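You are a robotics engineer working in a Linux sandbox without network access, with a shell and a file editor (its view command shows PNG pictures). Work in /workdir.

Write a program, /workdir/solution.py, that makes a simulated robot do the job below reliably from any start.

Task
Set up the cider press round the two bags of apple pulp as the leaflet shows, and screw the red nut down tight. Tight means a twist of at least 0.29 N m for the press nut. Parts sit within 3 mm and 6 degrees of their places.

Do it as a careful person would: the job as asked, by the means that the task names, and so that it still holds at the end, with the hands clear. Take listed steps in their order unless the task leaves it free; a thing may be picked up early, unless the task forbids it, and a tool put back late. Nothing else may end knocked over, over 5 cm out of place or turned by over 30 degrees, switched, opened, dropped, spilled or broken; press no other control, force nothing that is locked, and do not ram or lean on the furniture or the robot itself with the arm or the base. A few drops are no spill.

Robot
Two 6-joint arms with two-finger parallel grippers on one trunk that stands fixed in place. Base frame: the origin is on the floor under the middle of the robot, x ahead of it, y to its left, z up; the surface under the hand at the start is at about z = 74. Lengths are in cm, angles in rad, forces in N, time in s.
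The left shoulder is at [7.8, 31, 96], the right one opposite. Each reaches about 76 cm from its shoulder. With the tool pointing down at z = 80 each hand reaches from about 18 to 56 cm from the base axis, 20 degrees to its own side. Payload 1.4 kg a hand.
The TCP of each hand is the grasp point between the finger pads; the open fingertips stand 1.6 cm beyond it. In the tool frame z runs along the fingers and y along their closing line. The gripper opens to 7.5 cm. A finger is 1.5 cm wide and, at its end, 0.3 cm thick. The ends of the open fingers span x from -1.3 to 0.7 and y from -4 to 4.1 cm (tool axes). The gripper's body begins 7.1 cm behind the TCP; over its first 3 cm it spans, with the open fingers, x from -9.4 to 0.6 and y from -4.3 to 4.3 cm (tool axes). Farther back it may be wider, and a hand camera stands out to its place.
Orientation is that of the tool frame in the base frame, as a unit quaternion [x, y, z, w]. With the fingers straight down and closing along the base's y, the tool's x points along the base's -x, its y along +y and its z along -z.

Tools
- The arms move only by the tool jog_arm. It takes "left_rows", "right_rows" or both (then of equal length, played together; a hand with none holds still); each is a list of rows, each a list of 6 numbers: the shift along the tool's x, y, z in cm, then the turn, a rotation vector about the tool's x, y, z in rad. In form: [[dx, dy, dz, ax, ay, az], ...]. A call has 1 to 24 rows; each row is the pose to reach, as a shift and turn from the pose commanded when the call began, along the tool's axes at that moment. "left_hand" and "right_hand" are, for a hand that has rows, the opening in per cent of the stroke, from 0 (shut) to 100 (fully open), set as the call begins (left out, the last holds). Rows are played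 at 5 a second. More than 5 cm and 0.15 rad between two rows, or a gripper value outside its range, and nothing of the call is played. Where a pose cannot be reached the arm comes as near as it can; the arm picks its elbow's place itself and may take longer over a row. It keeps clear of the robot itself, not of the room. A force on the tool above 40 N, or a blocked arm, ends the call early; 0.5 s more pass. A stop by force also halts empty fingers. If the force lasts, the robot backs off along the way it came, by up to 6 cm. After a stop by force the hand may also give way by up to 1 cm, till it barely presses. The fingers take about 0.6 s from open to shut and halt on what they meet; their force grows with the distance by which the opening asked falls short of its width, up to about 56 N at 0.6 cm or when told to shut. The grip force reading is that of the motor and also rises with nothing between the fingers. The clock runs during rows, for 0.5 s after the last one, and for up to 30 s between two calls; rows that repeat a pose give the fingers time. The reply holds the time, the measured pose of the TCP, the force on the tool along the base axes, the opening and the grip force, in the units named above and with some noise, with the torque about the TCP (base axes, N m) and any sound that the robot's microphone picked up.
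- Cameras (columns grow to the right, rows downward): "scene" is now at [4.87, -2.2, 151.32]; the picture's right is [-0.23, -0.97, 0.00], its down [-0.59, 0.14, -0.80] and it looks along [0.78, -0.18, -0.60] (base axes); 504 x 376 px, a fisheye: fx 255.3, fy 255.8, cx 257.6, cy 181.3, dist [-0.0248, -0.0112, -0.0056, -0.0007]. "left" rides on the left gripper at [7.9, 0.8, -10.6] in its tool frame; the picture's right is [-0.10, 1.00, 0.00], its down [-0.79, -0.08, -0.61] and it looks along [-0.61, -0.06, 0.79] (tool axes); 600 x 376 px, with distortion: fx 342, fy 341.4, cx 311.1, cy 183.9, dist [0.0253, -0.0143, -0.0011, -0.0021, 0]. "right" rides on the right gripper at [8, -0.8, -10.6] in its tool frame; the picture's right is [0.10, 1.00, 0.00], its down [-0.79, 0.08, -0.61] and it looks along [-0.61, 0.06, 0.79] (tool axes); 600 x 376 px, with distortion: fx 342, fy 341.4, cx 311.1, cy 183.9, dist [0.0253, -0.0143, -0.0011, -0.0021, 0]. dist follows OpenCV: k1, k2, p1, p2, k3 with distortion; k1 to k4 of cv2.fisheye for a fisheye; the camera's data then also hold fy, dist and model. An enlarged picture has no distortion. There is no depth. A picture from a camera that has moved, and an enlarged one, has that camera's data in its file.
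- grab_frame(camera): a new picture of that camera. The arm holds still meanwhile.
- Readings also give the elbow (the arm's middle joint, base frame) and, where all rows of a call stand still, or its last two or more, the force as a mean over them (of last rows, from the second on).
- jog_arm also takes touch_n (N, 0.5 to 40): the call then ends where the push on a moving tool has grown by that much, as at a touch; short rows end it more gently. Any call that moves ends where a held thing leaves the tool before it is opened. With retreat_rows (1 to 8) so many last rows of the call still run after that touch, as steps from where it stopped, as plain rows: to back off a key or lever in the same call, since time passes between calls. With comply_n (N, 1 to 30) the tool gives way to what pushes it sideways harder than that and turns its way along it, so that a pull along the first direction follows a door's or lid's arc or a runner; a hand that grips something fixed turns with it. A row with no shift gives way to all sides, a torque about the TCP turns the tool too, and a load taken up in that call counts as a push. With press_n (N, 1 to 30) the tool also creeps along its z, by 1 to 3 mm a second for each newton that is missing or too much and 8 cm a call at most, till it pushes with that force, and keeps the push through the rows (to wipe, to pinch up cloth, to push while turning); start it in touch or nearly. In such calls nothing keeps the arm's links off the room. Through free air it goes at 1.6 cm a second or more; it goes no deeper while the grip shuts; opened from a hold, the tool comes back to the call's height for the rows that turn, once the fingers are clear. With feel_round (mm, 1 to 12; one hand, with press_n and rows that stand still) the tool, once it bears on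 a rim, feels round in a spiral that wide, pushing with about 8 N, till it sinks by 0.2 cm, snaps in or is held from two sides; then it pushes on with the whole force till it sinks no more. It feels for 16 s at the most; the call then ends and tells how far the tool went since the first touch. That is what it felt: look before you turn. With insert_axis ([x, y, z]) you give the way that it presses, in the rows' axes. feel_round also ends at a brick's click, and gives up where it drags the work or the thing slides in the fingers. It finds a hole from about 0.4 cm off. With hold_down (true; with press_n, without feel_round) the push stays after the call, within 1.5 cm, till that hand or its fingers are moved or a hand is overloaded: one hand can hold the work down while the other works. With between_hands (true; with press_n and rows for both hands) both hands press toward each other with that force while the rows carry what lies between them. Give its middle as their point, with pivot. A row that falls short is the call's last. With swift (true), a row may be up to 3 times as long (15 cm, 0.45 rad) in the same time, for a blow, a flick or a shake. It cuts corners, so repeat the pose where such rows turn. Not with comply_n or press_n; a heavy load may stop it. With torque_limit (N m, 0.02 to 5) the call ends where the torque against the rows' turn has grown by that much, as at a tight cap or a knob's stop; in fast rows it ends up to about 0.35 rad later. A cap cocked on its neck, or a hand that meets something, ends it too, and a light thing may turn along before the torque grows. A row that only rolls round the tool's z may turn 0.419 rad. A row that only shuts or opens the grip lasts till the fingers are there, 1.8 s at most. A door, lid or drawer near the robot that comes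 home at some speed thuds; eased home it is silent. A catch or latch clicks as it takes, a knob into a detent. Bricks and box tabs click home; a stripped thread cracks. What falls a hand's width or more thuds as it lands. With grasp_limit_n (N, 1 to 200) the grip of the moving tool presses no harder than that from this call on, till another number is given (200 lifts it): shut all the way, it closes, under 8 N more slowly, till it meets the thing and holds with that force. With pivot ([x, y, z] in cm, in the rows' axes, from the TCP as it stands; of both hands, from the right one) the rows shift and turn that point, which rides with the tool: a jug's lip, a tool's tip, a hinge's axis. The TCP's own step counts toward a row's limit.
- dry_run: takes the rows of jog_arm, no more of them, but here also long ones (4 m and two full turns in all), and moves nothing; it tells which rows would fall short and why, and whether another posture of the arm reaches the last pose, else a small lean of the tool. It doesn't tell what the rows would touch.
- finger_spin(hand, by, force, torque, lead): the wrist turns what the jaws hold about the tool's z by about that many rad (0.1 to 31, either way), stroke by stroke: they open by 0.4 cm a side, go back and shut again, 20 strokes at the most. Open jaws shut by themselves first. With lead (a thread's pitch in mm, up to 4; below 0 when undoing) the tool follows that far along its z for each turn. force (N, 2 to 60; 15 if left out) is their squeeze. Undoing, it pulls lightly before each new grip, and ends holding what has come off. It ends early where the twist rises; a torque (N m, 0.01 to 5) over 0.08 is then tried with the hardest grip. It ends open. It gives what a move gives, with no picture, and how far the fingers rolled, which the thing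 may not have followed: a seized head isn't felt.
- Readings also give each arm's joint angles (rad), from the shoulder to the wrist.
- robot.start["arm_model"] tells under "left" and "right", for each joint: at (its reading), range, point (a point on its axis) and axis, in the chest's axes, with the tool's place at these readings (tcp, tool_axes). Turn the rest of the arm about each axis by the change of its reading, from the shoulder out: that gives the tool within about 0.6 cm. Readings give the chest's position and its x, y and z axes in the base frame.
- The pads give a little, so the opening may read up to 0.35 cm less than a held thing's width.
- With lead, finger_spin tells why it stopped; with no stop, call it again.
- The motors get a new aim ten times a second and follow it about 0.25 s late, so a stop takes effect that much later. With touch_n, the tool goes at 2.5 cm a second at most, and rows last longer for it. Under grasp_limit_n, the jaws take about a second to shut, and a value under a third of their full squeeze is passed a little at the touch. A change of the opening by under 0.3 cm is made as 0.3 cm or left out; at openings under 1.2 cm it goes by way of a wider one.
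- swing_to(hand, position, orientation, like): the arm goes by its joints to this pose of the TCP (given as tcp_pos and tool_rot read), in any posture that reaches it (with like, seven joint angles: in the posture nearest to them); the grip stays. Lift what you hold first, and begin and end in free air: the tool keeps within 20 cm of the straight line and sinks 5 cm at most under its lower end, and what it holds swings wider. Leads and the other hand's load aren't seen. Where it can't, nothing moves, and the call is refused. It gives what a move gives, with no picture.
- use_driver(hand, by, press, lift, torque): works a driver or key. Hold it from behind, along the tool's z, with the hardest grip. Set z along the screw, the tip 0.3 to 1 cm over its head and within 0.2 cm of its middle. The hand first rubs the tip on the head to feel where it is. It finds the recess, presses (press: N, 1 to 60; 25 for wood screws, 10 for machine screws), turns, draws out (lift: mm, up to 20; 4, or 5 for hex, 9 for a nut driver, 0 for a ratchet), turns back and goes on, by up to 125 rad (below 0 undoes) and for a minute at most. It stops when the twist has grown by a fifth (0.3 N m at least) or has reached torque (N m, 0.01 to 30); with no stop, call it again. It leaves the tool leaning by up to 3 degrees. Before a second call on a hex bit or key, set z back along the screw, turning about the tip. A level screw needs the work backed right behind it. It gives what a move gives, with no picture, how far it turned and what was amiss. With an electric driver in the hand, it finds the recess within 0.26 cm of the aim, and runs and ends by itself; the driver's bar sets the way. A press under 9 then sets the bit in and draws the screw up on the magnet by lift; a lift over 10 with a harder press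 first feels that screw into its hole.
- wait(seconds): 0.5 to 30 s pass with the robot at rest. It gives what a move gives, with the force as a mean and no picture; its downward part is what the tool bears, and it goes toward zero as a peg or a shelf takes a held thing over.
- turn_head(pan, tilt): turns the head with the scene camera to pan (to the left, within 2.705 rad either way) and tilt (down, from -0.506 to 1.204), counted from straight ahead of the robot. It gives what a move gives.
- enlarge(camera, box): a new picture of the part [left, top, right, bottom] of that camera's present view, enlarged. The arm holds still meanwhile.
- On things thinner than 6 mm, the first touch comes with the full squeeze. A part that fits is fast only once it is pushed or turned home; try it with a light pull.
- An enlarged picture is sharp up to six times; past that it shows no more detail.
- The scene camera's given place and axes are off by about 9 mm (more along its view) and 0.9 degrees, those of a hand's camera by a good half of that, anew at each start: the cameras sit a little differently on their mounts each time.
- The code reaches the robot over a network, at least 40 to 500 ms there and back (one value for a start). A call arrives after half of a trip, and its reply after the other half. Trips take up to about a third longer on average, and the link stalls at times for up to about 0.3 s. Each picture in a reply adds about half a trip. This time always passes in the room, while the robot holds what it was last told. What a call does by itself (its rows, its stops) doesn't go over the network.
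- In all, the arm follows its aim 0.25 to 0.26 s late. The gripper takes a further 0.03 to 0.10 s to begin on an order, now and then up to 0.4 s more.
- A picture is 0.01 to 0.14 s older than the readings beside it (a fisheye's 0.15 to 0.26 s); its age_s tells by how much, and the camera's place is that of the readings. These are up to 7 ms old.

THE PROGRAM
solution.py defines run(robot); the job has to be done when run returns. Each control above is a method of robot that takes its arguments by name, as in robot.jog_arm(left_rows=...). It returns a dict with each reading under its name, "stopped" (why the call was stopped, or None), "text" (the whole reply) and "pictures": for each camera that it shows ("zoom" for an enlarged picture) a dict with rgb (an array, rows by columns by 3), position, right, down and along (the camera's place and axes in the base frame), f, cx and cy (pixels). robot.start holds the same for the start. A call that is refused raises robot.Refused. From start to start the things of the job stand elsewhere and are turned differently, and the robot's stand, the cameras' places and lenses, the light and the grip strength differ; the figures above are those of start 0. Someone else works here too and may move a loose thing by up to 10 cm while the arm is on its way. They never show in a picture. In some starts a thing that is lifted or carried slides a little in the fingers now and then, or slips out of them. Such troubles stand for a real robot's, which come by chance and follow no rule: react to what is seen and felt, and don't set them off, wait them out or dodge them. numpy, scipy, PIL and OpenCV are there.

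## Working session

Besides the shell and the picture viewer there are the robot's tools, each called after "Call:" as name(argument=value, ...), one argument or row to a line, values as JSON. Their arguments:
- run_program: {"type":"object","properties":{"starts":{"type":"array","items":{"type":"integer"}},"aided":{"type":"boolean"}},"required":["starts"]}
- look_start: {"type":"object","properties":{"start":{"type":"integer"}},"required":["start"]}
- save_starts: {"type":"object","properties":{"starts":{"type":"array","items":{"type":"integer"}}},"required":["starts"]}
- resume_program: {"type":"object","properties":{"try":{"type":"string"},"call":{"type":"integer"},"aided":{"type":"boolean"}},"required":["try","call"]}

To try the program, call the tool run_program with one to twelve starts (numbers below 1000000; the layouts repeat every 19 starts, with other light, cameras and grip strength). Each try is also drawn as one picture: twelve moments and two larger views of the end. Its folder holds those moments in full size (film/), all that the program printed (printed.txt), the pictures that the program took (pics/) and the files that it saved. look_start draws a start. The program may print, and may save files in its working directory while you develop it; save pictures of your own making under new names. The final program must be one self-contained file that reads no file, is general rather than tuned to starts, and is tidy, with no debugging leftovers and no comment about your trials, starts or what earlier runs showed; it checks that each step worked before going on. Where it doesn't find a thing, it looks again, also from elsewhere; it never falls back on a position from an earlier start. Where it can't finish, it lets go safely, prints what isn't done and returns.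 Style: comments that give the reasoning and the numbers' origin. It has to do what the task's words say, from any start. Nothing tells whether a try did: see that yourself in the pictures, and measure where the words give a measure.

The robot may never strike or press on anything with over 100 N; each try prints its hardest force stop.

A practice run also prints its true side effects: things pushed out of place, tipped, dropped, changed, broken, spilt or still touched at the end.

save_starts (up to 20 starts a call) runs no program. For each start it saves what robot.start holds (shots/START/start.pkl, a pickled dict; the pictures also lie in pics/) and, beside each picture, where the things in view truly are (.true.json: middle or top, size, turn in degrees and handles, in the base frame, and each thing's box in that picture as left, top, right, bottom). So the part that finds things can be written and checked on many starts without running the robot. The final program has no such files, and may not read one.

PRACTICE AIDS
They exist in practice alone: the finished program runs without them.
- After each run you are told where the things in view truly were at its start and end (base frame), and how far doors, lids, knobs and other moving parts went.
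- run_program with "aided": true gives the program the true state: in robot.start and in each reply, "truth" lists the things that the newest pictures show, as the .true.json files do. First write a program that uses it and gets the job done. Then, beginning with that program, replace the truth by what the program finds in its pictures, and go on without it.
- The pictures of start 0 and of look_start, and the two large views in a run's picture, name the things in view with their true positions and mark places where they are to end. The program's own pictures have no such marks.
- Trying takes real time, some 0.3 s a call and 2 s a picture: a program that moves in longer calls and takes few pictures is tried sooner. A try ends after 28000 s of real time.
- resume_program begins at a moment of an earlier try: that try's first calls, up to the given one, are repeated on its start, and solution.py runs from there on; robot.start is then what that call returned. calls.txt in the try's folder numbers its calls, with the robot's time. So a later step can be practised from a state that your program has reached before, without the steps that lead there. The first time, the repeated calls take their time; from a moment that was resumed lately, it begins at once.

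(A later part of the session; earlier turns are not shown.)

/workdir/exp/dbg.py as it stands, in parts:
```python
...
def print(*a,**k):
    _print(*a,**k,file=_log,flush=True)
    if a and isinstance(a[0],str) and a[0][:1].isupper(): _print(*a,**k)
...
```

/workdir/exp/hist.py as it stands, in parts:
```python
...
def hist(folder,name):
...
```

```bash
cd /workdir; export OMP_NUM_THREADS=1 OPENBLAS_NUM_THREADS=1; cat exp/hist.py; python3 exp/hist.py bag 029_start86 029_start89 029_start91 029_start87 029_start76 029_start79 029_start6 029_start94 | cut -c1-330; sed -n '/^class Place/,$p' src/c_parts.py
```

```text
import sys,json,numpy as np,re
# history of true poses in the pan's frame
def hist(folder,name):
    last={}; out=[]
    ev=[(int(m.group(1)),m.group(2)) for m in re.finditer(r'== state (\d+) (.*?) real',open(folder+'/log.txt').read())]
    pan=None
    for l in open(folder+'/truth.txt'):
        c,T=json.loads(l)
        p=[t for t in T if t['name']=='press pan']
        if not p: continue
        p=p[0]; a=np.radians(p['yaw']); R=np.array([[np.cos(a),np.sin(a)],[-np.sin(a),np.cos(a)]])
        if pan!=(p['centre'],p['yaw']): pan=(p['centre'],p['yaw']); out.append('c%d PAN %s %s'%(c,*pan))
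        for t in T:
            if name in t['name']:
                d=R@(np.array(t['centre'][:2])-p['centre'][:2])
                if np.linalg.norm(d)<8:
                    k=t['name'],np.sign(d[np.abs(d).argmax()]); v=(t['centre'],t['yaw'],t['tilt'])
                    if last.get(k)!=v:
                        last[k]=v; out.append('c%d [%s] %s (%.2f %.2f) z%.1f yaw%d tilt%d'%(c,[e[1] for e in ev if e[0]<=c][-1][5:],t['name'],*d,t['centre'][2],t['yaw']-p['yaw'],t['tilt']))
    return out
for f in sys.argv[2:]:
    print('==',f); print('\n'.join(l for l in hist('runs/'+f,sys.argv[1]) if 'PAN' in l or float(l.split(' z')[1].split()[0])<float(__import__('os').environ.get('Z',99))))
== 029_start86
c1 PAN [53.2, -6.0, 83.8] -90.0
c94 [bag] pulp bag (0.80 4.50) z82.7 yaw1 tilt4
c95 [bag] pulp bag (0.10 4.50) z83.8 yaw2 tilt2
c96 [bag] pulp bag (0.10 4.70) z84.8 yaw2 tilt1
c97 [bag] pulp bag (0.20 4.30) z83.5 yaw2 tilt3
c98 [bag] pulp bag (0.00 4.70) z84.3 yaw2 tilt1
c101 [bag] pulp bag (0.10 3.70) z82.7 yaw0 tilt1
c104 [bag] pulp bag (0.00 3.40) z82.6 yaw1 tilt1
c105 [bag] pulp bag (-0.10 3.50) z82.8 yaw1 tilt0
c106 [bag] pulp bag (-0.10 3.70) z83.1 yaw1 tilt0
c107 [bag] pulp bag (-0.10 3.50) z82.6 yaw1 tilt0
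c109 [bag] pulp bag (-0.10 3.50) z82.7 yaw1 tilt0
c111 [bag] pulp bag (-0.10 3.50) z82.5 yaw1 tilt0
c112 [bag] pulp bag (-0.10 3.50) z82.3 yaw1 tilt0
c113 [bag] pulp bag (-0.10 3.60) z82.1 yaw1 tilt0
c114 [bag] pulp bag (-0.10 3.60) z82.0 yaw1 tilt0
c115 [bag] pulp bag (-0.10 3.40) z81.6 yaw1 tilt0
c116 [bag] pulp bag (-0.10 3.50) z81.6 yaw1 tilt0
c117 [bag] pulp bag (-0.10 3.60) z81.5 yaw1 tilt1
c118 [bag] pulp bag (-0.10 3.70) z81.3 yaw1 tilt1
c119 [bag] pulp bag (-0.10 3.40) z82.5 yaw1 tilt0
c122 [bag] pulp bag (-0.20 3.80) z83.1 yaw1 tilt1
c123 [bag] pulp bag (-0.10 3.40) z82.3 yaw1 tilt0
c124 [bag] pulp bag (-0.20 3.70) z82.9 yaw1 tilt1
c125 [bag] pulp bag (-0.10 3.50) z82.7 yaw1 tilt0
c127 [bag] pulp bag (-0.20 3.80) z83.2 yaw1 tilt1
c128 [bag] pulp bag (-0.10 3.60) z82.7 yaw1 tilt0
c129 [bag] pulp bag (-0.10 3.50) z82.6 yaw1 tilt0
c130 [bag] pulp bag (-0.10 3.50) z82.4 yaw1 tilt0
c131 [bag] pulp bag (-0.10 3.60) z82.4 yaw1 tilt1
c133 [bag] pulp bag (-0.10 3.50) z82.3 yaw1 tilt0
c134 [bag] pulp bag (-0.10 3.50) z82.7 yaw1 tilt0
c137 [bag] pulp bag (0.00 3.20) z82.6 yaw1 tilt0
c139 [bag] pulp bag (-0.10 3.60) z83.1 yaw1 tilt1
c140 [bag] pulp bag (0.00 3.30) z82.6 yaw1 tilt0
c142 [bag] pulp bag (0.00 3.40) z82.7 yaw1 tilt1
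c143 [bag] pulp bag (0.00 3.40) z82.6 yaw1 tilt1
c144 [bag] pulp bag (0.00 3.40) z82.5 yaw1 tilt1
c145 [bag] pulp bag (0.00 3.30) z82.2 yaw1 tilt1
c146 [bag] pulp bag (0.00 3.40) z82.2 yaw1 tilt1
c147 [bag] pulp bag (0.00 3.40) z82.0 yaw1 tilt1
c148 [bag] pulp bag (0.00 3.40) z81.9 yaw1 tilt1
c149 [bag] pulp bag (0.00 3.50) z81.7 yaw1 tilt1
c150 [bag] pulp bag (0.00 3.30) z81.2 yaw1 tilt1
c152 [bag] pulp bag (0.00 3.40) z81.0 yaw1 tilt1
c153 [bag] pulp bag (0.00 3.50) z81.2 yaw1 tilt1
c154 [bag] pulp bag (0.00 3.50) z81.1 yaw1 tilt1
c155 [bag] pulp bag (0.00 3.50) z80.9 yaw1 tilt1
c158 [bag] pulp bag (0.00 3.50) z80.6 yaw1 tilt1
c159 [bag] pulp bag (0.00 3.50) z80.6 yaw0 tilt1
c161 [bag] pulp bag (0.00 3.40) z80.6 yaw1 tilt1
c163 [bag] pulp bag (0.00 3.40) z80.8 yaw0 tilt1
c164 [bag] pulp bag (0.00 3.60) z81.0 yaw1 tilt1
c166 [bag] pulp bag (0.00 3.50) z80.7 yaw1 tilt2
c167 [bag] pulp bag (0.00 3.50) z80.6 yaw0 tilt0
c240 [bag] pulp bag (2.30 -5.70) z86.1 yaw183 tilt1
c241 [bag] pulp bag (0.70 -5.00) z83.2 yaw179 tilt2
c242 [bag] pulp bag (0.20 -5.00) z83.2 yaw179 tilt2
c243 [bag] pulp bag (-0.00 -4.80) z84.2 yaw179 tilt1
c246 [bag] pulp bag (-0.40 -3.40) z83.6 yaw180 tilt2
c247 [bag] pulp bag (-0.20 -3.20) z82.9 yaw180 tilt2
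c248 [bag] pulp bag (-0.10 -3.40) z82.6 yaw181 tilt1
c251 [bag] pulp bag (0.10 -3.20) z82.7 yaw180 tilt2
c255 [bag] pulp bag (0.10 -3.30) z82.4 yaw180 tilt1
c256 [bag] pulp bag (0.10 -3.20) z82.3 yaw180 tilt2
c257 [bag] pulp bag (0.10 -3.10) z82.0 yaw180 tilt2
c258 [bag] pulp bag (0.20 -3.20) z81.7 yaw180 tilt2
c259 [bag] pulp bag (0.20 -3.30) z81.6 yaw180 tilt2
c260 [bag] pulp bag (0.10 -3.20) z81.3 yaw180 tilt2
c261 [bag] pulp bag (0.20 -3.20) z81.1 yaw180 tilt2
c262 [bag] pulp bag (0.20 -3.30) z80.8 yaw180 tilt2
c263 [bag] pulp bag (0.20 -3.30) z80.7 yaw180 tilt2
c266 [bag] pulp bag (0.10 -3.20) z80.9 yaw180 tilt2
c267 [bag] pulp bag (0.10 -3.20) z80.8 yaw180 tilt2
c268 [bag] pulp bag (0.10 -3.10) z80.8 yaw180 tilt2
c269 [bag] pulp bag (0.20 -3.10) z80.6 yaw180 tilt0
c287 [bag] pulp bag (0.20 -3.10) z80.6 yaw180 tilt1
c288 [bag] pulp bag (0.20 -3.20) z80.6 yaw179 tilt1
c291 [bag] pulp bag (0.20 -3.30) z80.6 yaw180 tilt1
c292 [bag] pulp bag (0.20 -3.30) z80.7 yaw180 tilt1
c293 [bag] pulp bag (0.20 -3.40) z80.6 yaw180 tilt1
c296 [bag] pulp bag (0.10 -3.40) z80.7 yaw180 tilt1
c297 [bag] pulp bag (-0.00 -3.40) z80.7 yaw180 tilt1
c298 [bag] pulp bag (-0.00 -3.40) z80.7 yaw181 tilt2
c299 [bag] pulp bag (-0.00 -3.30) z80.7 yaw181 tilt2
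c300 [bag] pulp bag (0.10 -3.40) z80.6 yaw181 tilt0
c329 PAN [51.9, -6.0, 83.8] -92.0
c329 [stave] pulp bag (-0.12 3.50) z80.6 yaw1 tilt0
c329 [stave] pulp bag (0.12 -3.40) z80.6 yaw181 tilt0
c330 PAN [50.3, -5.9, 83.8] -92.0
c330 [stave] pulp bag (-0.03 3.60) z80.6 yaw1 tilt0
c330 [stave] pulp bag (0.12 -3.50) z80.6 yaw181 tilt0
c331 PAN [48.6, -5.9, 83.8] -92.0
c331 [stave] pulp bag (-0.13 3.70) z80.6 yaw1 tilt0
c331 [stave] pulp bag (0.13 -3.60) z80.6 yaw180 tilt0
c332 PAN [46.7, -5.9, 83.8] -92.0
c332 [stave] pulp bag (-0.03 3.70) z80.6 yaw1 tilt0
c332 [stave] pulp bag (0.23 -3.59) z80.6 yaw180 tilt0
c333 PAN [46.1, -6.0, 83.8] -92.0
c333 [stave] pulp bag (-0.13 3.70) z80.6 yaw1 tilt0
c333 [stave] pulp bag (0.13 -3.60) z80.6 yaw180 tilt0
c1005 [half board] pulp bag (-0.13 3.70) z80.5 yaw1 tilt0
c1108 [half board] pulp bag (0.13 -3.60) z80.5 yaw180 tilt0
c1735 [en ()] pulp bag (-0.13 3.70) z80.6 yaw1 tilt0
c1753 [en ()] pulp bag (-0.13 3.70) z80.5 yaw1 tilt0
c1754 [en ()] pulp bag (-0.13 3.70) z80.6 yaw1 tilt0
== 029_start89
c1 PAN [51.7, -15.6, 83.8] -94.0
c103 [bag] pulp bag (0.78 4.67) z83.1 yaw0 tilt2
c104 [bag] pulp bag (-0.03 4.71) z83.7 yaw0 tilt1
c105 [bag] pulp bag (-0.16 5.10) z84.9 yaw0 tilt0
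c106 [bag] pulp bag (-0.01 4.51) z83.8 yaw0 tilt1
c107 [bag] pulp bag (-0.04 4.91) z84.3 yaw0 tilt0
c110 [bag] pulp bag (0.17 3.32) z82.8 yaw0 tilt0
c111 [bag] pulp bag (0.16 3.42) z82.9 yaw0 tilt0
c114 [bag] pulp bag (-0.16 3.70) z83.2 yaw0 tilt1
c115 [bag] pulp bag (-0.13 3.30) z82.3 yaw0 tilt0
c116 [bag] pulp bag (-0.14 3.50) z82.8 yaw0 tilt1
c119 [bag] pulp bag (-0.14 3.40) z82.7 yaw0 tilt0
c120 [bag] pulp bag (-0.13 3.30) z82.6 yaw0 tilt0
c121 [bag] pulp bag (-0.14 3.40) z82.5 yaw0 tilt1
c122 [bag] pulp bag (-0.13 3.30) z82.2 yaw0 tilt0
c123 [bag] pulp bag (-0.14 3.40) z82.2 yaw0 tilt1
c124 [bag] pulp bag (-0.14 3.50) z82.2 yaw0 tilt1
c125 [bag] pulp bag (-0.14 3.40) z81.9 yaw0 tilt1
c126 [bag] pulp bag (-0.14 3.50) z81.8 yaw0 tilt1
c127 [bag] pulp bag (-0.14 3.40) z81.4 yaw0 tilt1
c128 [bag] pulp bag (-0.14 3.40) z81.2 yaw0 tilt1
c129 [bag] pulp bag (-0.14 3.40) z81.1 yaw0 tilt1
c130 [bag] pulp bag (-0.14 3.50) z80.9 yaw0 tilt1
c131 [bag] pulp bag (-0.12 3.20) z81.0 yaw0 tilt1
c132 [bag] pulp bag (-0.14 3.40) z81.2 yaw0 tilt1
c133 [bag] pulp bag (-0.15 3.60) z81.1 yaw0 tilt1
c134 [bag] pulp bag (-0.14 3.40) z80.6 yaw0 tilt1
c138 [bag] pulp bag (-0.14 3.40) z80.7 yaw0 tilt1
c139 [bag] pulp bag (-0.04 3.41) z80.8 yaw0 tilt1
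c140 [bag] pulp bag (-0.04 3.51) z80.9 yaw0 tilt1
c143 [bag] pulp bag (-0.04 3.51) z80.6 yaw0 tilt1
c144 [bag] pulp bag (-0.05 3.61) z80.6 yaw0 tilt0
c232 [bag] pulp bag (-1.12 -6.90) z90.7 yaw182 tilt6
c233 [bag] pulp bag (0.36 -5.19) z86.3 yaw179 tilt2
c234 [bag] pulp bag (-0.07 -4.72) z86.9 yaw180 tilt0
c235 [bag] pulp bag (-0.08 -4.62) z84.6 yaw179 tilt0
c238 [bag] pulp bag (-0.06 -3.41) z82.8 yaw181 tilt1
c241 [bag] pulp bag (0.03 -3.31) z82.7 yaw180 tilt1
c242 [bag] pulp bag (0.13 -3.30) z82.7 yaw180 tilt1
c243 [bag] pulp bag (0.02 -3.21) z82.8 yaw180 tilt2
c246 [bag] pulp bag (0.02 -3.21) z82.7 yaw180 tilt1
c247 [bag] pulp bag (0.12 -3.20) z82.6 yaw180 tilt2
c248 [bag] pulp bag (0.13 -3.30) z82.4 yaw180 tilt2
c249 [bag] pulp bag (0.02 -3.21) z82.3 yaw180 tilt2
c250 [bag] pulp bag (0.12 -3.20) z82.1 yaw180 tilt2
c251 [bag] pulp bag (0.02 -3.21) z81.8 yaw180 tilt2
c252 [bag] pulp bag (0.13 -3.30) z81.5 yaw180 tilt2
c253 [bag] pulp bag (0.13 -3.30) z81.3 yaw180 tilt2
c254 [bag] pulp bag (0.12 -3.20) z81.0 yaw180 tilt2
c258 [bag] pulp bag (0.12 -3.20) z80.8 yaw180 tilt2
c259 [bag] pulp bag (0.12 -3.20) z80.7 yaw180 tilt2
c260 [bag] pulp bag (0.02 -3.21) z80.6 yaw180 tilt0
c280 [bag] pulp bag (0.02 -3.11) z80.6 yaw180 tilt0
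c281 PAN [51.7, -15.5, 83.8] -94.0
c281 [bag] pulp bag (0.12 -3.20) z80.6 yaw179 tilt0
c284 [bag] pulp bag (0.15 -3.60) z80.6 yaw180 tilt2
c285 [bag] pulp bag (0.15 -3.60) z80.7 yaw180 tilt2
c286 [bag] pulp bag (0.15 -3.60) z80.6 yaw181 tilt2
c287 [bag] pulp bag (0.15 -3.60) z80.6 yaw181 tilt1
c288 [bag] pulp bag (0.15 -3.60) z80.6 yaw180 tilt2
c289 [bag] pulp bag (0.03 -3.31) z80.8 yaw180 tilt1
c290 [bag] pulp bag (0.03 -3.31) z80.9 yaw180 tilt1
c291 [bag] pulp bag (0.14 -3.50) z80.7 yaw180 tilt2
c292 [bag] pulp bag (0.14 -3.50) z80.6 yaw180 tilt2
c293 [bag] pulp bag (0.15 -3.60) z80.6 yaw180 tilt0
c308 [bag] pulp bag (0.04 -3.51) z80.6 yaw180 tilt0
c310 [bag] pulp bag (0.04 -3.51) z80.6 yaw179 tilt0
c311 [bag] pulp bag (0.04 -3.51) z80.6 yaw179 tilt1
c312 [bag] pulp bag (0.04 -3.51) z80.6 yaw179 tilt0
c313 [bag] pulp bag (0.04 -3.41) z80.6 yaw179 tilt1
c314 [bag] pulp bag (0.03 -3.31) z80.6 yaw179 tilt0
c315 [bag] pulp bag (0.02 -3.21) z80.6 yaw179 tilt0
c316 [bag] pulp bag (0.12 -3.20) z80.6 yaw179 tilt0
c317 [bag] pulp bag (0.22 -3.19) z80.7 yaw180 tilt2
c318 [bag] pulp bag (0.12 -3.20) z80.6 yaw180 tilt1
c319 [bag] pulp bag (0.13 -3.30) z80.6 yaw180 tilt1
c320 [bag] pulp bag (0.14 -3.40) z80.6 yaw180 tilt1
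c321 [bag] pulp bag (0.14 -3.50) z80.6 yaw180 tilt1
c322 [bag] pulp bag (0.15 -3.60) z80.6 yaw180 tilt1
c323 [bag] pulp bag (0.14 -3.50) z80.9 yaw180 tilt1
c324 [bag] pulp bag (0.14 -3.40) z80.9 yaw180 tilt1
c325 [bag] pulp bag (0.03 -3.31) z81.0 yaw180 tilt1
c326 [bag] pulp bag (0.03 -3.31) z80.6 yaw180 tilt0
c344 PAN [50.9, -15.4, 83.8] -95.0
c344 [stave] pulp bag (-0.01 3.51) z80.6 yaw1 tilt0
c344 [stave] pulp bag (0.10 -3.40) z80.6 yaw180 tilt0
c345 PAN [48.9, -15.3, 83.8] -95.0
c345 [stave] pulp bag (-0.11 3.60) z80.6 yaw1 tilt0
c345 [stave] pulp bag (-0.01 -3.31) z80.6 yaw180 tilt0
c346 PAN [47.2, -15.2, 83.8] -95.0
c346 [stave] pulp bag (-0.01 3.61) z80.6 yaw1 tilt0
c346 [stave] pulp bag (0.10 -3.40) z80.6 yaw180 tilt0
c347 PAN [46.0, -15.2, 83.8] -95.0
c347 [stave] pulp bag (-0.02 3.71) z80.6 yaw1 tilt0
c347 [stave] pulp bag (0.10 -3.40) z80.6 yaw180 tilt0
== 029_start91
c1 PAN [42.1, -7.8, 83.8] 86.0
c102 PAN [42.1, -7.8, 83.8] 85.0
c134 [bag] pulp bag (-0.82 -4.39) z82.8 yaw-179 tilt3
c135 [bag] pulp bag (-0.20 -4.63) z83.9 yaw-179 tilt2
c136 [bag] pulp bag (-0.19 -4.73) z84.2 yaw-179 tilt2
c139 [bag] pulp bag (0.19 -3.30) z82.9 yaw-180 tilt1
c143 [bag] pulp bag (0.19 -3.30) z83.0 yaw-180 tilt1
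c145 [bag] pulp bag (0.20 -3.40) z83.0 yaw-180 tilt1
c146 [bag] pulp bag (0.21 -3.50) z82.9 yaw-180 tilt1
c147 [bag] pulp bag (0.21 -3.50) z82.7 yaw-180 tilt2
c148 [bag] pulp bag (0.20 -3.40) z82.4 yaw-180 tilt2
c149 [bag] pulp bag (0.08 -3.21) z82.2 yaw-180 tilt2
c150 [bag] pulp bag (0.08 -3.21) z81.9 yaw-180 tilt2
c151 [bag] pulp bag (0.08 -3.21) z81.8 yaw-180 tilt2
c152 [bag] pulp bag (0.09 -3.30) z81.4 yaw-180 tilt2
c153 [bag] pulp bag (0.19 -3.30) z81.3 yaw-180 tilt2
c154 [bag] pulp bag (0.09 -3.30) z81.1 yaw-180 tilt2
c155 [bag] pulp bag (0.07 -3.11) z81.1 yaw-180 tilt1
c156 [bag] pulp bag (0.08 -3.21) z81.2 yaw-180 tilt2
c157 [bag] pulp bag (0.20 -3.40) z81.0 yaw-179 tilt1
c161 [bag] pulp bag (0.08 -3.21) z80.7 yaw-179 tilt1
c162 [bag] pulp bag (0.09 -3.30) z80.7 yaw-179 tilt1
c163 [bag] pulp bag (0.08 -3.21) z80.7 yaw-179 tilt1
c164 [bag] pulp bag (0.08 -3.21) z80.8 yaw-179 tilt1
c165 [bag] pulp bag (0.10 -3.40) z80.9 yaw-179 tilt1
c168 [bag] pulp bag (0.09 -3.30) z80.8 yaw-179 tilt1
c170 [bag] pulp bag (-0.02 -3.21) z80.6 yaw-179 tilt0
c237 [bag] pulp bag (0.57 4.97) z86.9 yaw0 tilt1
c238 [bag] pulp bag (0.16 5.03) z88.3 yaw0 tilt1
c239 [bag] pulp bag (0.06 5.02) z85.1 yaw0 tilt1
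c240 [bag] pulp bag (0.18 4.83) z84.4 yaw0 tilt1
c243 [bag] pulp bag (-0.11 3.60) z82.7 yaw0 tilt1
c244 [bag] pulp bag (-0.18 3.20) z82.7 yaw0 tilt1
c245 [bag] pulp bag (0.02 3.21) z82.8 yaw0 tilt1
c248 [bag] pulp bag (0.21 3.33) z82.8 yaw1 tilt2
c249 [bag] pulp bag (-0.11 3.50) z82.5 yaw0 tilt2
c250 [bag] pulp bag (0.11 3.32) z82.7 yaw0 tilt2
c251 [bag] pulp bag (0.11 3.32) z82.7 yaw1 tilt2
c253 [bag] pulp bag (-0.11 3.50) z82.5 yaw1 tilt2
c254 [bag] pulp bag (0.00 3.41) z82.5 yaw1 tilt2
c255 [bag] pulp bag (0.11 3.32) z82.4 yaw1 tilt2
c256 [bag] pulp bag (0.10 3.42) z82.3 yaw1 tilt2
c257 [bag] pulp bag (0.00 3.41) z82.0 yaw1 tilt2
c258 [bag] pulp bag (0.00 3.41) z81.8 yaw1 tilt2
c259 [bag] pulp bag (0.00 3.41) z81.6 yaw1 tilt2
c260 [bag] pulp bag (0.00 3.41) z81.4 yaw1 tilt2
c261 [bag] pulp bag (0.00 3.41) z81.0 yaw1 tilt2
c265 [bag] pulp bag (0.01 3.31) z81.0 yaw1 tilt2
c266 [bag] pulp bag (0.01 3.31) z80.9 yaw1 tilt2
c268 [bag] pulp bag (0.01 3.31) z80.8 yaw1 tilt2
c269 [bag] pulp bag (-0.11 3.50) z80.6 yaw1 tilt2
c270 [bag] pulp bag (0.12 3.22) z80.9 yaw1 tilt2
c272 [bag] pulp bag (-0.11 3.50) z80.6 yaw1 tilt2
c274 [bag] pulp bag (-0.20 3.40) z80.6 yaw1 tilt0
c292 [bag] pulp bag (-0.20 3.40) z80.6 yaw0 tilt0
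c293 [bag] pulp bag (0.02 3.21) z80.6 yaw0 tilt0
c294 [bag] pulp bag (0.13 3.12) z80.6 yaw0 tilt0
c296 [bag] pulp bag (0.23 3.13) z80.6 yaw0 tilt0
c297 [bag] pulp bag (0.10 3.42) z80.7 yaw1 tilt2
c298 [bag] pulp bag (0.10 3.42) z80.8 yaw1 tilt2
c301 [bag] pulp bag (-0.01 3.51) z80.7 yaw1 tilt2
c303 [bag] pulp bag (0.10 3.42) z80.8 yaw1 tilt2
c304 [bag] pulp bag (0.11 3.32) z80.8 yaw2 tilt2
c305 [bag] pulp bag (0.22 3.23) z80.6 yaw2 tilt0
c320 [bag] pulp bag (0.22 3.23) z80.6 yaw1 tilt0
c322 [bag] pulp bag (0.11 3.32) z80.6 yaw1 tilt0
c325 [bag] pulp bag (0.22 3.23) z81.0 yaw1 tilt0
c328 [bag] pulp bag (-0.22 3.69) z80.6 yaw-1 tilt1
c329 [bag] pulp bag (0.21 3.33) z81.0 yaw-1 tilt1
c330 [bag] pulp bag (0.21 3.33) z80.9 yaw-1 tilt1
c331 [bag] pulp bag (-0.11 3.60) z80.7 yaw-1 tilt1
c332 [bag] pulp bag (0.10 3.42) z80.9 yaw-1 tilt1
< truncated lines 299-488 >
...p bag (0.02 -3.51) z81.0 yaw180 tilt2
c349 [bag] pulp bag (0.02 -3.41) z81.2 yaw180 tilt3
c350 [bag] pulp bag (0.03 -3.21) z81.1 yaw180 tilt3
c351 [bag] pulp bag (0.02 -3.51) z80.6 yaw180 tilt2
c352 [bag] pulp bag (0.03 -3.21) z80.8 yaw180 tilt2
c356 [bag] pulp bag (0.03 -3.21) z80.7 yaw180 tilt2
c357 [bag] pulp bag (0.13 -3.31) z80.7 yaw180 tilt1
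c360 [bag] pulp bag (0.03 -3.21) z80.9 yaw180 tilt2
c361 [bag] pulp bag (0.13 -3.31) z80.8 yaw180 tilt1
c363 [bag] pulp bag (0.13 -3.21) z80.6 yaw180 tilt0
c391 PAN [50.6, -9.8, 83.8] -87.0
c391 [stave] pulp bag (0.13 -3.31) z80.6 yaw180 tilt0
c391 [stave] pulp bag (-0.13 3.21) z80.6 yaw1 tilt0
c392 PAN [48.8, -9.7, 83.8] -87.0
c392 [stave] pulp bag (0.13 -3.31) z80.6 yaw180 tilt0
c392 [stave] pulp bag (-0.13 3.31) z80.6 yaw0 tilt0
c393 PAN [46.9, -9.6, 83.8] -87.0
c393 [stave] pulp bag (0.13 -3.31) z80.6 yaw180 tilt0
c393 [stave] pulp bag (-0.03 3.31) z80.6 yaw0 tilt0
c394 PAN [44.8, -9.6, 83.8] -87.0
c394 [stave] pulp bag (0.12 -3.41) z80.6 yaw180 tilt0
c394 [stave] pulp bag (-0.02 3.41) z80.6 yaw0 tilt0
c1403 [half board] pulp bag (-0.02 3.41) z80.5 yaw0 tilt0
c1513 [half board] pulp bag (0.12 -3.41) z80.5 yaw180 tilt0
c2088 [en ()] pulp bag (0.13 -3.31) z80.5 yaw180 tilt0
c2175 [en ()] pulp bag (-0.02 3.41) z80.6 yaw0 tilt0
c2211 [en ()] pulp bag (-0.02 3.41) z80.5 yaw0 tilt0
== 029_start79
c1 PAN [56.7, 0.0, 83.8] -94.0
c51 PAN [52.9, -0.1, 83.8] -97.0
c52 PAN [50.9, -0.1, 83.8] -97.0
c53 PAN [48.8, -0.2, 83.8] -96.0
c54 PAN [46.8, -0.3, 83.8] -96.0
c130 [bag] pulp bag (-1.05 4.21) z82.9 yaw0 tilt2
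c131 [bag] pulp bag (-0.49 4.67) z82.9 yaw1 tilt1
c132 [bag] pulp bag (-0.20 4.81) z84.5 yaw1 tilt0
c133 [bag] pulp bag (-0.28 4.60) z83.9 yaw1 tilt1
c136 [bag] pulp bag (0.16 3.23) z82.6 yaw1 tilt1
c137 [bag] pulp bag (0.14 3.43) z82.8 yaw0 tilt0
c140 [bag] pulp bag (0.14 3.43) z82.7 yaw0 tilt0
c141 [bag] pulp bag (0.05 3.32) z82.8 yaw0 tilt0
c142 [bag] pulp bag (0.06 3.22) z82.7 yaw0 tilt0
c144 [bag] pulp bag (0.13 3.53) z83.2 yaw0 tilt1
c145 [bag] pulp bag (0.06 3.22) z82.4 yaw0 tilt0
c146 [bag] pulp bag (0.14 3.43) z82.8 yaw0 tilt1
c147 [bag] pulp bag (0.06 3.22) z82.5 yaw0 tilt0
c148 [bag] pulp bag (0.07 3.12) z82.2 yaw0 tilt0
c149 [bag] pulp bag (0.05 3.32) z82.2 yaw0 tilt1
c150 [bag] pulp bag (0.14 3.43) z82.2 yaw0 tilt1
c151 [bag] pulp bag (0.14 3.43) z82.7 yaw0 tilt1
c153 [bag] pulp bag (0.14 3.43) z82.8 yaw0 tilt1
c154 [bag] pulp bag (0.05 3.32) z82.8 yaw0 tilt1
c155 [bag] pulp bag (0.06 3.22) z82.7 yaw0 tilt1
c156 [bag] pulp bag (0.06 3.22) z82.8 yaw0 tilt1
c157 [bag] pulp bag (0.13 3.53) z83.1 yaw0 tilt1
c158 [bag] pulp bag (-0.06 3.41) z83.1 yaw0 tilt1
c159 [bag] pulp bag (-0.05 3.31) z82.9 yaw0 tilt1
c161 [bag] pulp bag (-0.06 3.41) z82.8 yaw0 tilt1
c162 [bag] pulp bag (-0.06 3.41) z82.5 yaw0 tilt1
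c163 [bag] pulp bag (-0.05 3.31) z82.2 yaw0 tilt1
c164 [bag] pulp bag (0.04 3.42) z82.1 yaw0 tilt1
c165 [bag] pulp bag (-0.06 3.41) z81.8 yaw0 tilt1
c166 [bag] pulp bag (-0.05 3.31) z81.4 yaw0 tilt1
c167 [bag] pulp bag (-0.05 3.31) z81.2 yaw0 tilt1
c168 [bag] pulp bag (0.03 3.52) z81.2 yaw0 tilt1
c169 [bag] pulp bag (0.04 3.42) z80.8 yaw0 tilt1
c170 [bag] pulp bag (-0.06 3.41) z80.6 yaw0 tilt1
c173 [bag] pulp bag (0.04 3.42) z80.6 yaw0 tilt1
c174 [bag] pulp bag (0.03 3.52) z80.9 yaw0 tilt1
c175 [bag] pulp bag (0.03 3.52) z80.8 yaw0 tilt1
c176 [bag] pulp bag (-0.05 3.31) z80.6 yaw0 tilt0
c178 [bag] pulp bag (0.16 3.23) z80.9 yaw0 tilt0
c179 [bag] pulp bag (0.23 3.54) z81.2 yaw0 tilt1
c180 [bag] pulp bag (0.16 3.23) z80.6 yaw0 tilt0
c181 [bag] pulp bag (0.06 3.22) z80.6 yaw0 tilt0
c251 [bag] pulp bag (-0.85 -5.32) z83.0 yaw182 tilt3
c252 [bag] pulp bag (-0.13 -4.54) z83.7 yaw182 tilt1
c253 [bag] pulp bag (0.09 -4.72) z83.7 yaw182 tilt1
c254 [bag] pulp bag (0.09 -4.72) z84.1 yaw182 tilt1
c255 [bag] pulp bag (0.29 -4.70) z84.3 yaw182 tilt0
c258 [bag] pulp bag (0.38 -3.58) z83.5 yaw181 tilt1
c259 [bag] pulp bag (0.15 -3.30) z83.0 yaw181 tilt1
c262 [bag] pulp bag (0.04 -3.21) z82.7 yaw181 tilt2
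c263 [bag] pulp bag (0.05 -3.31) z82.6 yaw181 tilt2
c264 [bag] pulp bag (0.05 -3.31) z82.5 yaw181 tilt2
c265 [bag] pulp bag (-0.16 -3.23) z82.6 yaw181 tilt1
c266 [bag] pulp bag (-0.16 -3.23) z82.6 yaw181 tilt2
c267 [bag] pulp bag (-0.16 -3.23) z82.7 yaw181 tilt1
c269 [bag] pulp bag (-0.16 -3.23) z82.6 yaw181 tilt2
c270 [bag] pulp bag (-0.16 -3.23) z82.5 yaw181 tilt2
c271 [bag] pulp bag (-0.16 -3.23) z82.3 yaw181 tilt2
c272 [bag] pulp bag (-0.16 -3.23) z81.9 yaw181 tilt2
c273 [bag] pulp bag (-0.06 -3.22) z81.7 yaw181 tilt2
c274 [bag] pulp bag (-0.06 -3.22) z81.5 yaw181 tilt1
c275 [bag] pulp bag (-0.06 -3.22) z81.2 yaw181 tilt2
c276 [bag] pulp bag (-0.06 -3.22) z81.0 yaw181 tilt2
c281 [bag] pulp bag (-0.05 -3.32) z80.8 yaw181 tilt2
c282 [bag] pulp bag (-0.05 -3.32) z80.6 yaw181 tilt2
c283 [bag] pulp bag (0.04 -3.21) z80.6 yaw181 tilt0
c299 [bag] pulp bag (0.04 -3.21) z80.6 yaw182 tilt0
c304 [bag] pulp bag (0.15 -3.30) z80.7 yaw180 tilt3
c305 [bag] pulp bag (0.17 -3.50) z80.7 yaw180 tilt2
c306 [bag] pulp bag (-0.00 -3.82) z80.7 yaw180 tilt2
c307 [bag] pulp bag (0.10 -3.81) z80.7 yaw180 tilt2
c308 [bag] pulp bag (0.08 -3.61) z80.7 yaw180 tilt2
c309 [bag] pulp bag (0.05 -3.31) z80.7 yaw181 tilt2
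c310 [bag] pulp bag (0.14 -3.20) z80.7 yaw181 tilt2
c311 [bag] pulp bag (0.15 -3.30) z80.7 yaw181 tilt2
c313 [bag] pulp bag (0.04 -3.21) z80.6 yaw181 tilt0
c314 [bag] pulp bag (0.14 -3.20) z80.6 yaw181 tilt0
c962 [half board] pulp bag (0.06 3.22) z80.5 yaw0 tilt0
c1075 [half board] pulp bag (0.14 -3.20) z80.5 yaw181 tilt0
c1429 PAN [46.8, -0.4, 83.8] -96.0
c1837 [en ()] pulp bag (-0.06 -3.22) z80.5 yaw181 tilt0
c1859 [en ()] pulp bag (-0.04 3.21) z80.6 yaw0 tilt0
== 029_start6
c1 PAN [42.9, 4.4, 83.8] -92.0
c3 PAN [39.3, 0.8, 83.8] -97.0
c93 [bag] pulp bag (-0.95 4.42) z82.5 yaw-1 tilt4
c94 [bag] pulp bag (-0.09 4.83) z83.9 yaw-1 tilt1
c97 [bag] pulp bag (0.01 3.22) z82.7 yaw0 tilt1
c98 [bag] pulp bag (-0.01 3.32) z82.8 yaw0 tilt1
c101 [bag] pulp bag (0.08 3.44) z82.9 yaw0 tilt0
c103 [bag] pulp bag (-0.02 3.42) z82.7 yaw0 tilt0
c105 [bag] pulp bag (-0.02 3.42) z82.6 yaw0 tilt0
c106 [bag] pulp bag (-0.02 3.42) z82.5 yaw0 tilt0
c107 [bag] pulp bag (-0.02 3.42) z82.4 yaw0 tilt0
c108 [bag] pulp bag (-0.02 3.42) z82.3 yaw0 tilt1
c109 [bag] pulp bag (-0.03 3.52) z82.2 yaw0 tilt1
c110 [bag] pulp bag (-0.03 3.52) z81.9 yaw0 tilt1
c111 [bag] pulp bag (-0.02 3.42) z81.5 yaw0 tilt1
c112 [bag] pulp bag (-0.02 3.42) z81.4 yaw0 tilt1
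c113 [bag] pulp bag (-0.02 3.42) z81.1 yaw0 tilt1
c114 [bag] pulp bag (-0.10 3.31) z80.8 yaw0 tilt1
c115 [bag] pulp bag (-0.10 3.31) z80.8 yaw0 tilt0
c118 [bag] pulp bag (-0.10 3.31) z80.8 yaw0 tilt1
c119 [bag] pulp bag (-0.03 3.52) z80.9 yaw0 tilt1
c121 [bag] pulp bag (-0.02 3.42) z80.7 yaw0 tilt1
c123 [bag] pulp bag (-0.02 3.42) z80.7 yaw-1 tilt1
c124 [bag] pulp bag (-0.02 3.42) z80.8 yaw-1 tilt1
c125 [bag] pulp bag (-0.03 3.52) z80.8 yaw-1 tilt1
c126 [bag] pulp bag (-0.03 3.52) z80.6 yaw0 tilt0
c206 [bag] pulp bag (-2.45 -7.15) z90.7 yaw173 tilt4
c207 [bag] pulp bag (0.50 -4.88) z87.2 yaw179 tilt1
c208 [bag] pulp bag (0.29 -4.80) z88.0 yaw179 tilt1
c209 [bag] pulp bag (0.28 -4.70) z84.6 yaw180 tilt1
c210 [bag] pulp bag (0.00 -4.94) z83.9 yaw180 tilt1
c211 [bag] pulp bag (0.09 -4.83) z84.1 yaw180 tilt1
c214 [bag] pulp bag (0.02 -3.42) z82.9 yaw180 tilt1
c215 [bag] pulp bag (-0.11 -3.24) z82.7 yaw180 tilt2
c218 [bag] pulp bag (0.01 -3.32) z82.7 yaw180 tilt2
c219 [bag] pulp bag (0.10 -3.31) z82.8 yaw180 tilt2
c220 [bag] pulp bag (0.02 -3.42) z82.8 yaw180 tilt2
c221 [bag] pulp bag (0.02 -3.42) z82.7 yaw180 tilt2
c222 [bag] pulp bag (0.10 -3.31) z82.8 yaw180 tilt2
c225 [bag] pulp bag (0.10 -3.31) z82.6 yaw180 tilt2
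c226 [bag] pulp bag (0.20 -3.30) z82.4 yaw180 tilt2
c227 [bag] pulp bag (0.02 -3.42) z82.0 yaw180 tilt2
c228 [bag] pulp bag (0.12 -3.41) z81.9 yaw180 tilt2
c229 [bag] pulp bag (0.02 -3.42) z81.6 yaw180 tilt2
c230 [bag] pulp bag (0.02 -3.42) z81.4 yaw180 tilt2
c231 [bag] pulp bag (0.10 -3.31) z81.3 yaw180 tilt2
c232 [bag] pulp bag (0.20 -3.30) z81.0 yaw180 tilt2
c233 [bag] pulp bag (0.10 -3.31) z80.9 yaw180 tilt2
c236 [bag] pulp bag (-0.16 -3.65) z80.6 yaw180 tilt2
c237 [bag] pulp bag (0.12 -3.41) z81.0 yaw180 tilt2
c238 [bag] pulp bag (0.19 -3.20) z81.1 yaw180 tilt2
c239 [bag] pulp bag (0.02 -3.42) z80.8 yaw180 tilt2
c240 [bag] pulp bag (-0.07 -3.53) z80.6 yaw180 tilt2
c241 [bag] pulp bag (-0.08 -3.44) z80.6 yaw180 tilt0
c372 PAN [39.3, 0.8, 83.8] -98.0
c412 PAN [39.3, 0.8, 83.8] -97.0
c416 PAN [39.3, 0.8, 83.8] -98.0
c514 PAN [39.3, 0.8, 83.8] -97.0
c704 [stave] pulp bag (-0.08 -3.44) z80.5 yaw180 tilt0
c824 [half board] pulp bag (-0.03 3.52) z80.5 yaw0 tilt0
c1145 PAN [39.3, 0.8, 83.8] -98.0
c1145 [nut] pulp bag (-0.09 3.52) z80.5 yaw0 tilt0
c1480 [en ()] pulp bag (0.01 3.54) z80.5 yaw0 tilt0
c1481 [en ()] pulp bag (-0.09 3.52) z80.5 yaw0 tilt0
c1482 [en ()] pulp bag (0.01 3.54) z80.5 yaw0 tilt0
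c1497 [en ()] pulp bag (-0.09 3.52) z80.5 yaw0 tilt0
c1498 [en ()] pulp bag (0.01 3.54) z80.5 yaw0 tilt0
== 029_start94
c1 PAN [32.2, -8.6, 83.8] -88.0
c14 PAN [32.0, -14.4, 83.8] -91.0
c113 [bag] pulp bag (0.22 4.60) z92.3 yaw1 tilt2
c114 [bag] pulp bag (0.32 4.31) z86.8 yaw0 tilt2
c115 [bag] pulp bag (0.02 4.80) z87.2 yaw0 tilt1
c116 [bag] pulp bag (0.02 4.80) z84.6 yaw0 tilt1
c119 [bag] pulp bag (0.24 3.30) z82.5 yaw0 tilt1
c120 [bag] pulp bag (0.04 3.40) z82.7 yaw0 tilt1
c123 [bag] pulp bag (-0.06 3.50) z82.8 yaw0 tilt1
c125 [bag] pulp bag (-0.06 3.30) z82.8 yaw0 tilt1
c128 [bag] pulp bag (-0.06 3.40) z82.8 yaw0 tilt1
c130 [bag] pulp bag (-0.06 3.50) z82.8 yaw0 tilt1
c131 [bag] pulp bag (-0.06 3.40) z82.5 yaw0 tilt1
c132 [bag] pulp bag (-0.06 3.40) z82.3 yaw0 tilt1
c133 [bag] pulp bag (-0.06 3.40) z82.0 yaw0 tilt1
c134 [bag] pulp bag (-0.06 3.40) z81.8 yaw0 tilt1
c135 [bag] pulp bag (-0.06 3.30) z81.5 yaw0 tilt1
c136 [bag] pulp bag (-0.06 3.30) z81.3 yaw0 tilt1
c137 [bag] pulp bag (-0.06 3.30) z81.0 yaw0 tilt1
c141 [bag] pulp bag (-0.06 3.40) z80.8 yaw0 tilt1
c143 [bag] pulp bag (-0.06 3.40) z80.6 yaw0 tilt0
c209 [bag] pulp bag (-0.62 -4.61) z91.5 yaw180 tilt1
c210 [bag] pulp bag (-0.51 -5.11) z88.0 yaw180 tilt1
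c211 [bag] pulp bag (-0.51 -5.01) z86.0 yaw180 tilt1
c212 [bag] pulp bag (-0.22 -4.80) z85.9 yaw180 tilt1
c213 [bag] pulp bag (-0.22 -4.80) z84.3 yaw180 tilt1
c216 [bag] pulp bag (-0.04 -3.60) z82.6 yaw180 tilt1
c217 [bag] pulp bag (-0.04 -3.30) z82.7 yaw179 tilt1
c220 [bag] pulp bag (-0.14 -3.40) z82.7 yaw179 tilt1
c221 [bag] pulp bag (-0.24 -3.20) z82.9 yaw179 tilt2
c222 [bag] pulp bag (-0.24 -3.30) z82.9 yaw179 tilt2
c223 [bag] pulp bag (-0.14 -3.40) z82.8 yaw179 tilt1
c224 [bag] pulp bag (-0.04 -3.50) z82.8 yaw179 tilt1
c225 [bag] pulp bag (-0.14 -3.40) z82.8 yaw179 tilt1
c227 [bag] pulp bag (-0.24 -3.30) z82.7 yaw179 tilt2
c228 [bag] pulp bag (-0.24 -3.30) z82.4 yaw179 tilt2
c229 [bag] pulp bag (-0.24 -3.30) z82.2 yaw179 tilt2
c230 [bag] pulp bag (-0.04 -3.50) z81.9 yaw179 tilt1
c231 [bag] pulp bag (-0.04 -3.40) z81.7 yaw179 tilt2
c232 [bag] pulp bag (-0.04 -3.40) z81.5 yaw179 tilt2
c233 [bag] pulp bag (-0.04 -3.40) z81.3 yaw179 tilt2
c234 [bag] pulp bag (-0.14 -3.30) z81.0 yaw179 tilt2
c235 [bag] pulp bag (-0.14 -3.40) z81.0 yaw179 tilt2
c238 [bag] pulp bag (-0.04 -3.40) z81.0 yaw179 tilt2
c239 [bag] pulp bag (-0.04 -3.40) z80.9 yaw179 tilt2
c240 [bag] pulp bag (0.06 -3.40) z80.8 yaw179 tilt1
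c241 [bag] pulp bag (0.06 -3.30) z80.6 yaw179 tilt0
c807 [half board] pulp bag (-0.06 3.40) z80.5 yaw0 tilt0
c866 [half board] pulp bag (0.04 3.40) z80.5 yaw0 tilt0
c866 [half board] pulp bag (0.06 -3.30) z80.5 yaw179 tilt0
class Place:
    """Where a part is to go, in the frame of `base`.

    way_in: offsets in the place's own axes, by which the part comes to stand just over its seat.
    led: whether a slot or the spindle leads it from there on.
    drop: how far over its seat it is let go. Pressed down, the soft arm would slide it aside.
    graze: by how much the fingers may come closer to the press than is usual.
    turns: the turns of the part that will do.
    """

    def __init__(self, kind, T, way_in, base=None, led=False, drop=0.0, graze=0.0, turns=None):
        self.kind, self.T, self.way_in, self.base = kind, T, way_in, base
        self.led, self.drop, self.graze = led, drop, graze
        self.turns = kind.alike if turns is None else np.array(turns)
        self.thing = None
        self.leeway = 0.3 if led or kind is HOOP else 0.15     # what is led can't be off by more than its play

    @property
    def world(self):
        return self.T if self.base is None else self.base.world @ self.T

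    def error(self, thing):
        """How far (cm) and by what angle a thing is off this place; its height is known to 1 mm only."""
        offset = inv(self.world) @ thing.world
        angle = tilt_of(offset) if len(self.turns) > 4 else gap(self.turns, offset)[1].min()
        return np.linalg.norm(np.r_[offset[:2, 3], max(abs(offset[2, 3]) - 0.1, 0)]), angle

    def filled(self):
        if self.thing is None or self.thing.parent is not self.base:
            return False
        distance, angle = self.error(self.thing)
        return self.kind is NUT or (distance < self.leeway and angle < rad(4.5))    # the nut has a way to go yet


def leaflet_steps(pan):
    """The leaflet's steps 2 to 10, each a list of places; step 1 is the pan itself.

    Each part stands on the one before it, so the heights add up from the pan's floor.
    """
    bags, boards, blocks, cross, washer = PAN_FLOOR + np.cumsum([0.03, 6.51, 1.53, 3.06, 2.22])

    def places(kind, angles, x, y, z, *way_in, **options):
        return [Place(kind, turned(about_z=angle) @ shift(x, y, z), way_in, pan, **options) for angle in angles]

    def on_spindle(kind, foot, **options):
        rise = SPINDLE_TOP - foot
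        return places(kind, [0], 0, 0, foot + kind.rests[0][0][2, 3], (0, 0, rise + 1.5), (0, 0, rise + 0.4),
                      led=True, **options)

    def staves(first):
        rise = SLOT_TOP - PAN_FLOOR
        return places(STAVE, first + 36 * np.arange(5), 0, SLOT_RING, PAN_FLOOR + 4.5,
                      (0, 2.0, rise + 1.8), (0, 0, rise + 0.45), led=True)

    return [places(BAG, (0, 180), 0, 3.4, bags + 3.25, (0, 1.5, 3.8), (0, 0, 2.2), drop=0.22),
            staves(0), staves(180),
            # The inner finger would land on a stave and tip it, so the hoop is let go as its skirt gets round them.
            places(HOOP, [0], 0, 0, PAN_FLOOR + 8.45, (0, 0, 10.8), (0, 0, 2.1), drop=1.1),
            # Behind the spindle, a board can only be reached with the spindle between the fingers.
            places(BOARD, (0, 180), 0, 3.54, boards + 0.75, (0, 1.5, 4.6), (0, 0, 3.3), drop=0.25, graze=0.3),
            places(BLOCK, (0, 180), 2.8, 0, blocks + 1.5, (0.7, 0, 3.4), (0, 0, 2.0), drop=0.22),
            on_spindle(CROSS, cross, drop=0.25), on_spindle(WASHER, washer, drop=0.25),
            on_spindle(NUT, THREAD_START, turns=ring(20))]
```

```bash
cd /workdir; cat > exp/hist2.py <<'EOF'
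import sys; _a=sys.argv; sys.argv=['x','x']; exec(open('exp/hist.py').read())
# only the last entry of each phase for each thing
for f in _a[2:]:
    H=[l for l in hist('runs/'+f,_a[1]) if 'PAN' not in l]; last={}
    for l in H:
        d=np.array(l.split('(')[-1].split(')')[0].split(),float); last[l.split('[')[1].split(']')[0],np.sign(d[np.abs(d).argmax()])]=l
    print('==',f,'\n'.join(l.replace(_a[1],'') for l in sorted(last.values(),key=lambda l:int(l.split()[0][1:]))))
EOF
python3 exp/hist2.py "half board" 029_start87 029_start76 029_start86 029_start79 029_start6; grep -A1 "rests" runs/029_start87/log.txt | grep -B1 "half\|bag\|block" | cut -c1-120
```

```text
== 029_start87 c1090 []  (-0.02 3.51) z85.5 yaw0 tilt0
c1915 [en ()]  (0.20 -3.82) z85.5 yaw179 tilt0
== 029_start76 c1403 []  (0.08 3.50) z85.5 yaw0 tilt0
c2175 [en ()]  (0.08 3.40) z85.5 yaw0 tilt0
c2220 [en ()]  (0.11 -3.61) z85.5 yaw180 tilt0
== 029_start86 c1005 []  (-0.02 3.50) z85.5 yaw0 tilt0
c1764 [en ()]  (0.03 -3.60) z85.5 yaw180 tilt0
== 029_start79 c970 []  (0.14 3.43) z85.5 yaw0 tilt0
c1884 [en ()]  (-0.03 -3.52) z85.5 yaw180 tilt0
== 029_start6 c883 []  (-0.07 -3.53) z85.5 yaw180 tilt0
c1145 [nut]  (-0.02 -3.44) z85.5 yaw181 tilt0
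c1555 [en ()]  (-0.20 3.61) z85.5 yaw1 tilt0
   rests [ 0.21  0.04  0.01 -0.35  0.03  0.93]
  placed bag 0.21 cm 1.0 deg
--
   rests [-0.09 -0.16 -0.07 -0.12 -0.05 -0.08]
  placed bag 0.18 cm 0.2 deg
--
   rests [ 0.29  0.07 -0.06 -0.44  0.04 -2.1 ]
  placed bag 0.29 cm 2.2 deg
--
   rests [ 0.21  0.01 -0.07 -0.42 -0.   -1.25]
  placed bag 0.21 cm 1.3 deg
--
   rests [ 0.05  0.2   0.01  0.77  0.33 -1.86]
  placed bag 0.20 cm 2.0 deg
--
   rests [ 0.01 -0.01 -0.06  0.64  0.1  -0.48]
  placed bag 0.01 cm 0.8 deg
--
   rests [-0.05 -0.    0.05  0.63  0.45  0.08]
  placed half board 0.05 cm 0.8 deg
--
   rests [-0.16  0.25  0.04 -0.05  0.02 -0.36]
  placed half board 0.30 cm 0.4 deg
--
   rests [-0.1   0.1  -0.04 -0.52 -0.41  0.22]
  placed half board 0.14 cm 0.7 deg
--
   rests [0.03 0.04 0.04 0.43 0.02 0.32]
  placed block 0.05 cm 0.5 deg
--
   rests [-0.05 -0.04  0.03 -0.68 -0.17 -0.1 ]
  placed block 0.06 cm 0.7 deg
--
   rests [ 0.    0.09  0.03 -0.2   0.09 -0.5 ]
  placed drilled block 0.09 cm 0.5 deg
```

```bash
cd /workdir; python3 exp/hist.py "half board" 029_start87 | grep -v PAN | grep " -3\.\| -4\." | tail -32 | sed 's/half board//g' | cut -c1-60 | paste - - ; awk '/placed half board 0.30/{f=1} f{print} /placed half board 0.14/{exit}' runs/029_start87/log.txt | cut -c1-200
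```

```text
c1915 [en ()]  (0.20 -3.82) z85.5 yaw179 tilt0	
  placed half board 0.30 cm 0.4 deg
plan half board right 2.6 2.6 0 [ 42.88 -11.08  84.63] -> [ 43.12 -10.91  84.59] True
  L125 c1186 t1847 r 0.84 0.86 hand [-0.03 -0.   -0.01 -0.01 -0.04  0.09] half board [-0.04 -0.02  0.01 -0.26 -0.09  0.59] [0.03 0.07 0.05]
  L126 c1189 t1851 r 0.77 0.84 hand [ 0.09  0.13 -0.   -0.01  0.   -0.15] half board [-0.01 -0.    0.01 -0.18 -0.13  0.07] [0.02 0.07 0.05]
   gripped 1.52 of 1.62 lean 25 [-0.16  0.   -0.14  0.   -0.33  0.  ]
  L127 c1202 t1864 r 0.78 0.88 hand [-0.08 -0.08 -0.01 -0.04 -0.02  0.1 ] half board [-0.    0.05  0.03  0.61 -0.07  0.07] [0.02 0.04 0.05]
  L128 c1213 t1877 r 0.82 0.85 hand [ 0.   -0.04  0.    0.    0.03  0.15] half board [-0.1   0.1  -0.04 -0.52 -0.42  0.22] [0.02 0.05 0.06]
   rests [-0.1   0.1  -0.04 -0.52 -0.41  0.22]
  placed half board 0.14 cm 0.7 deg
```

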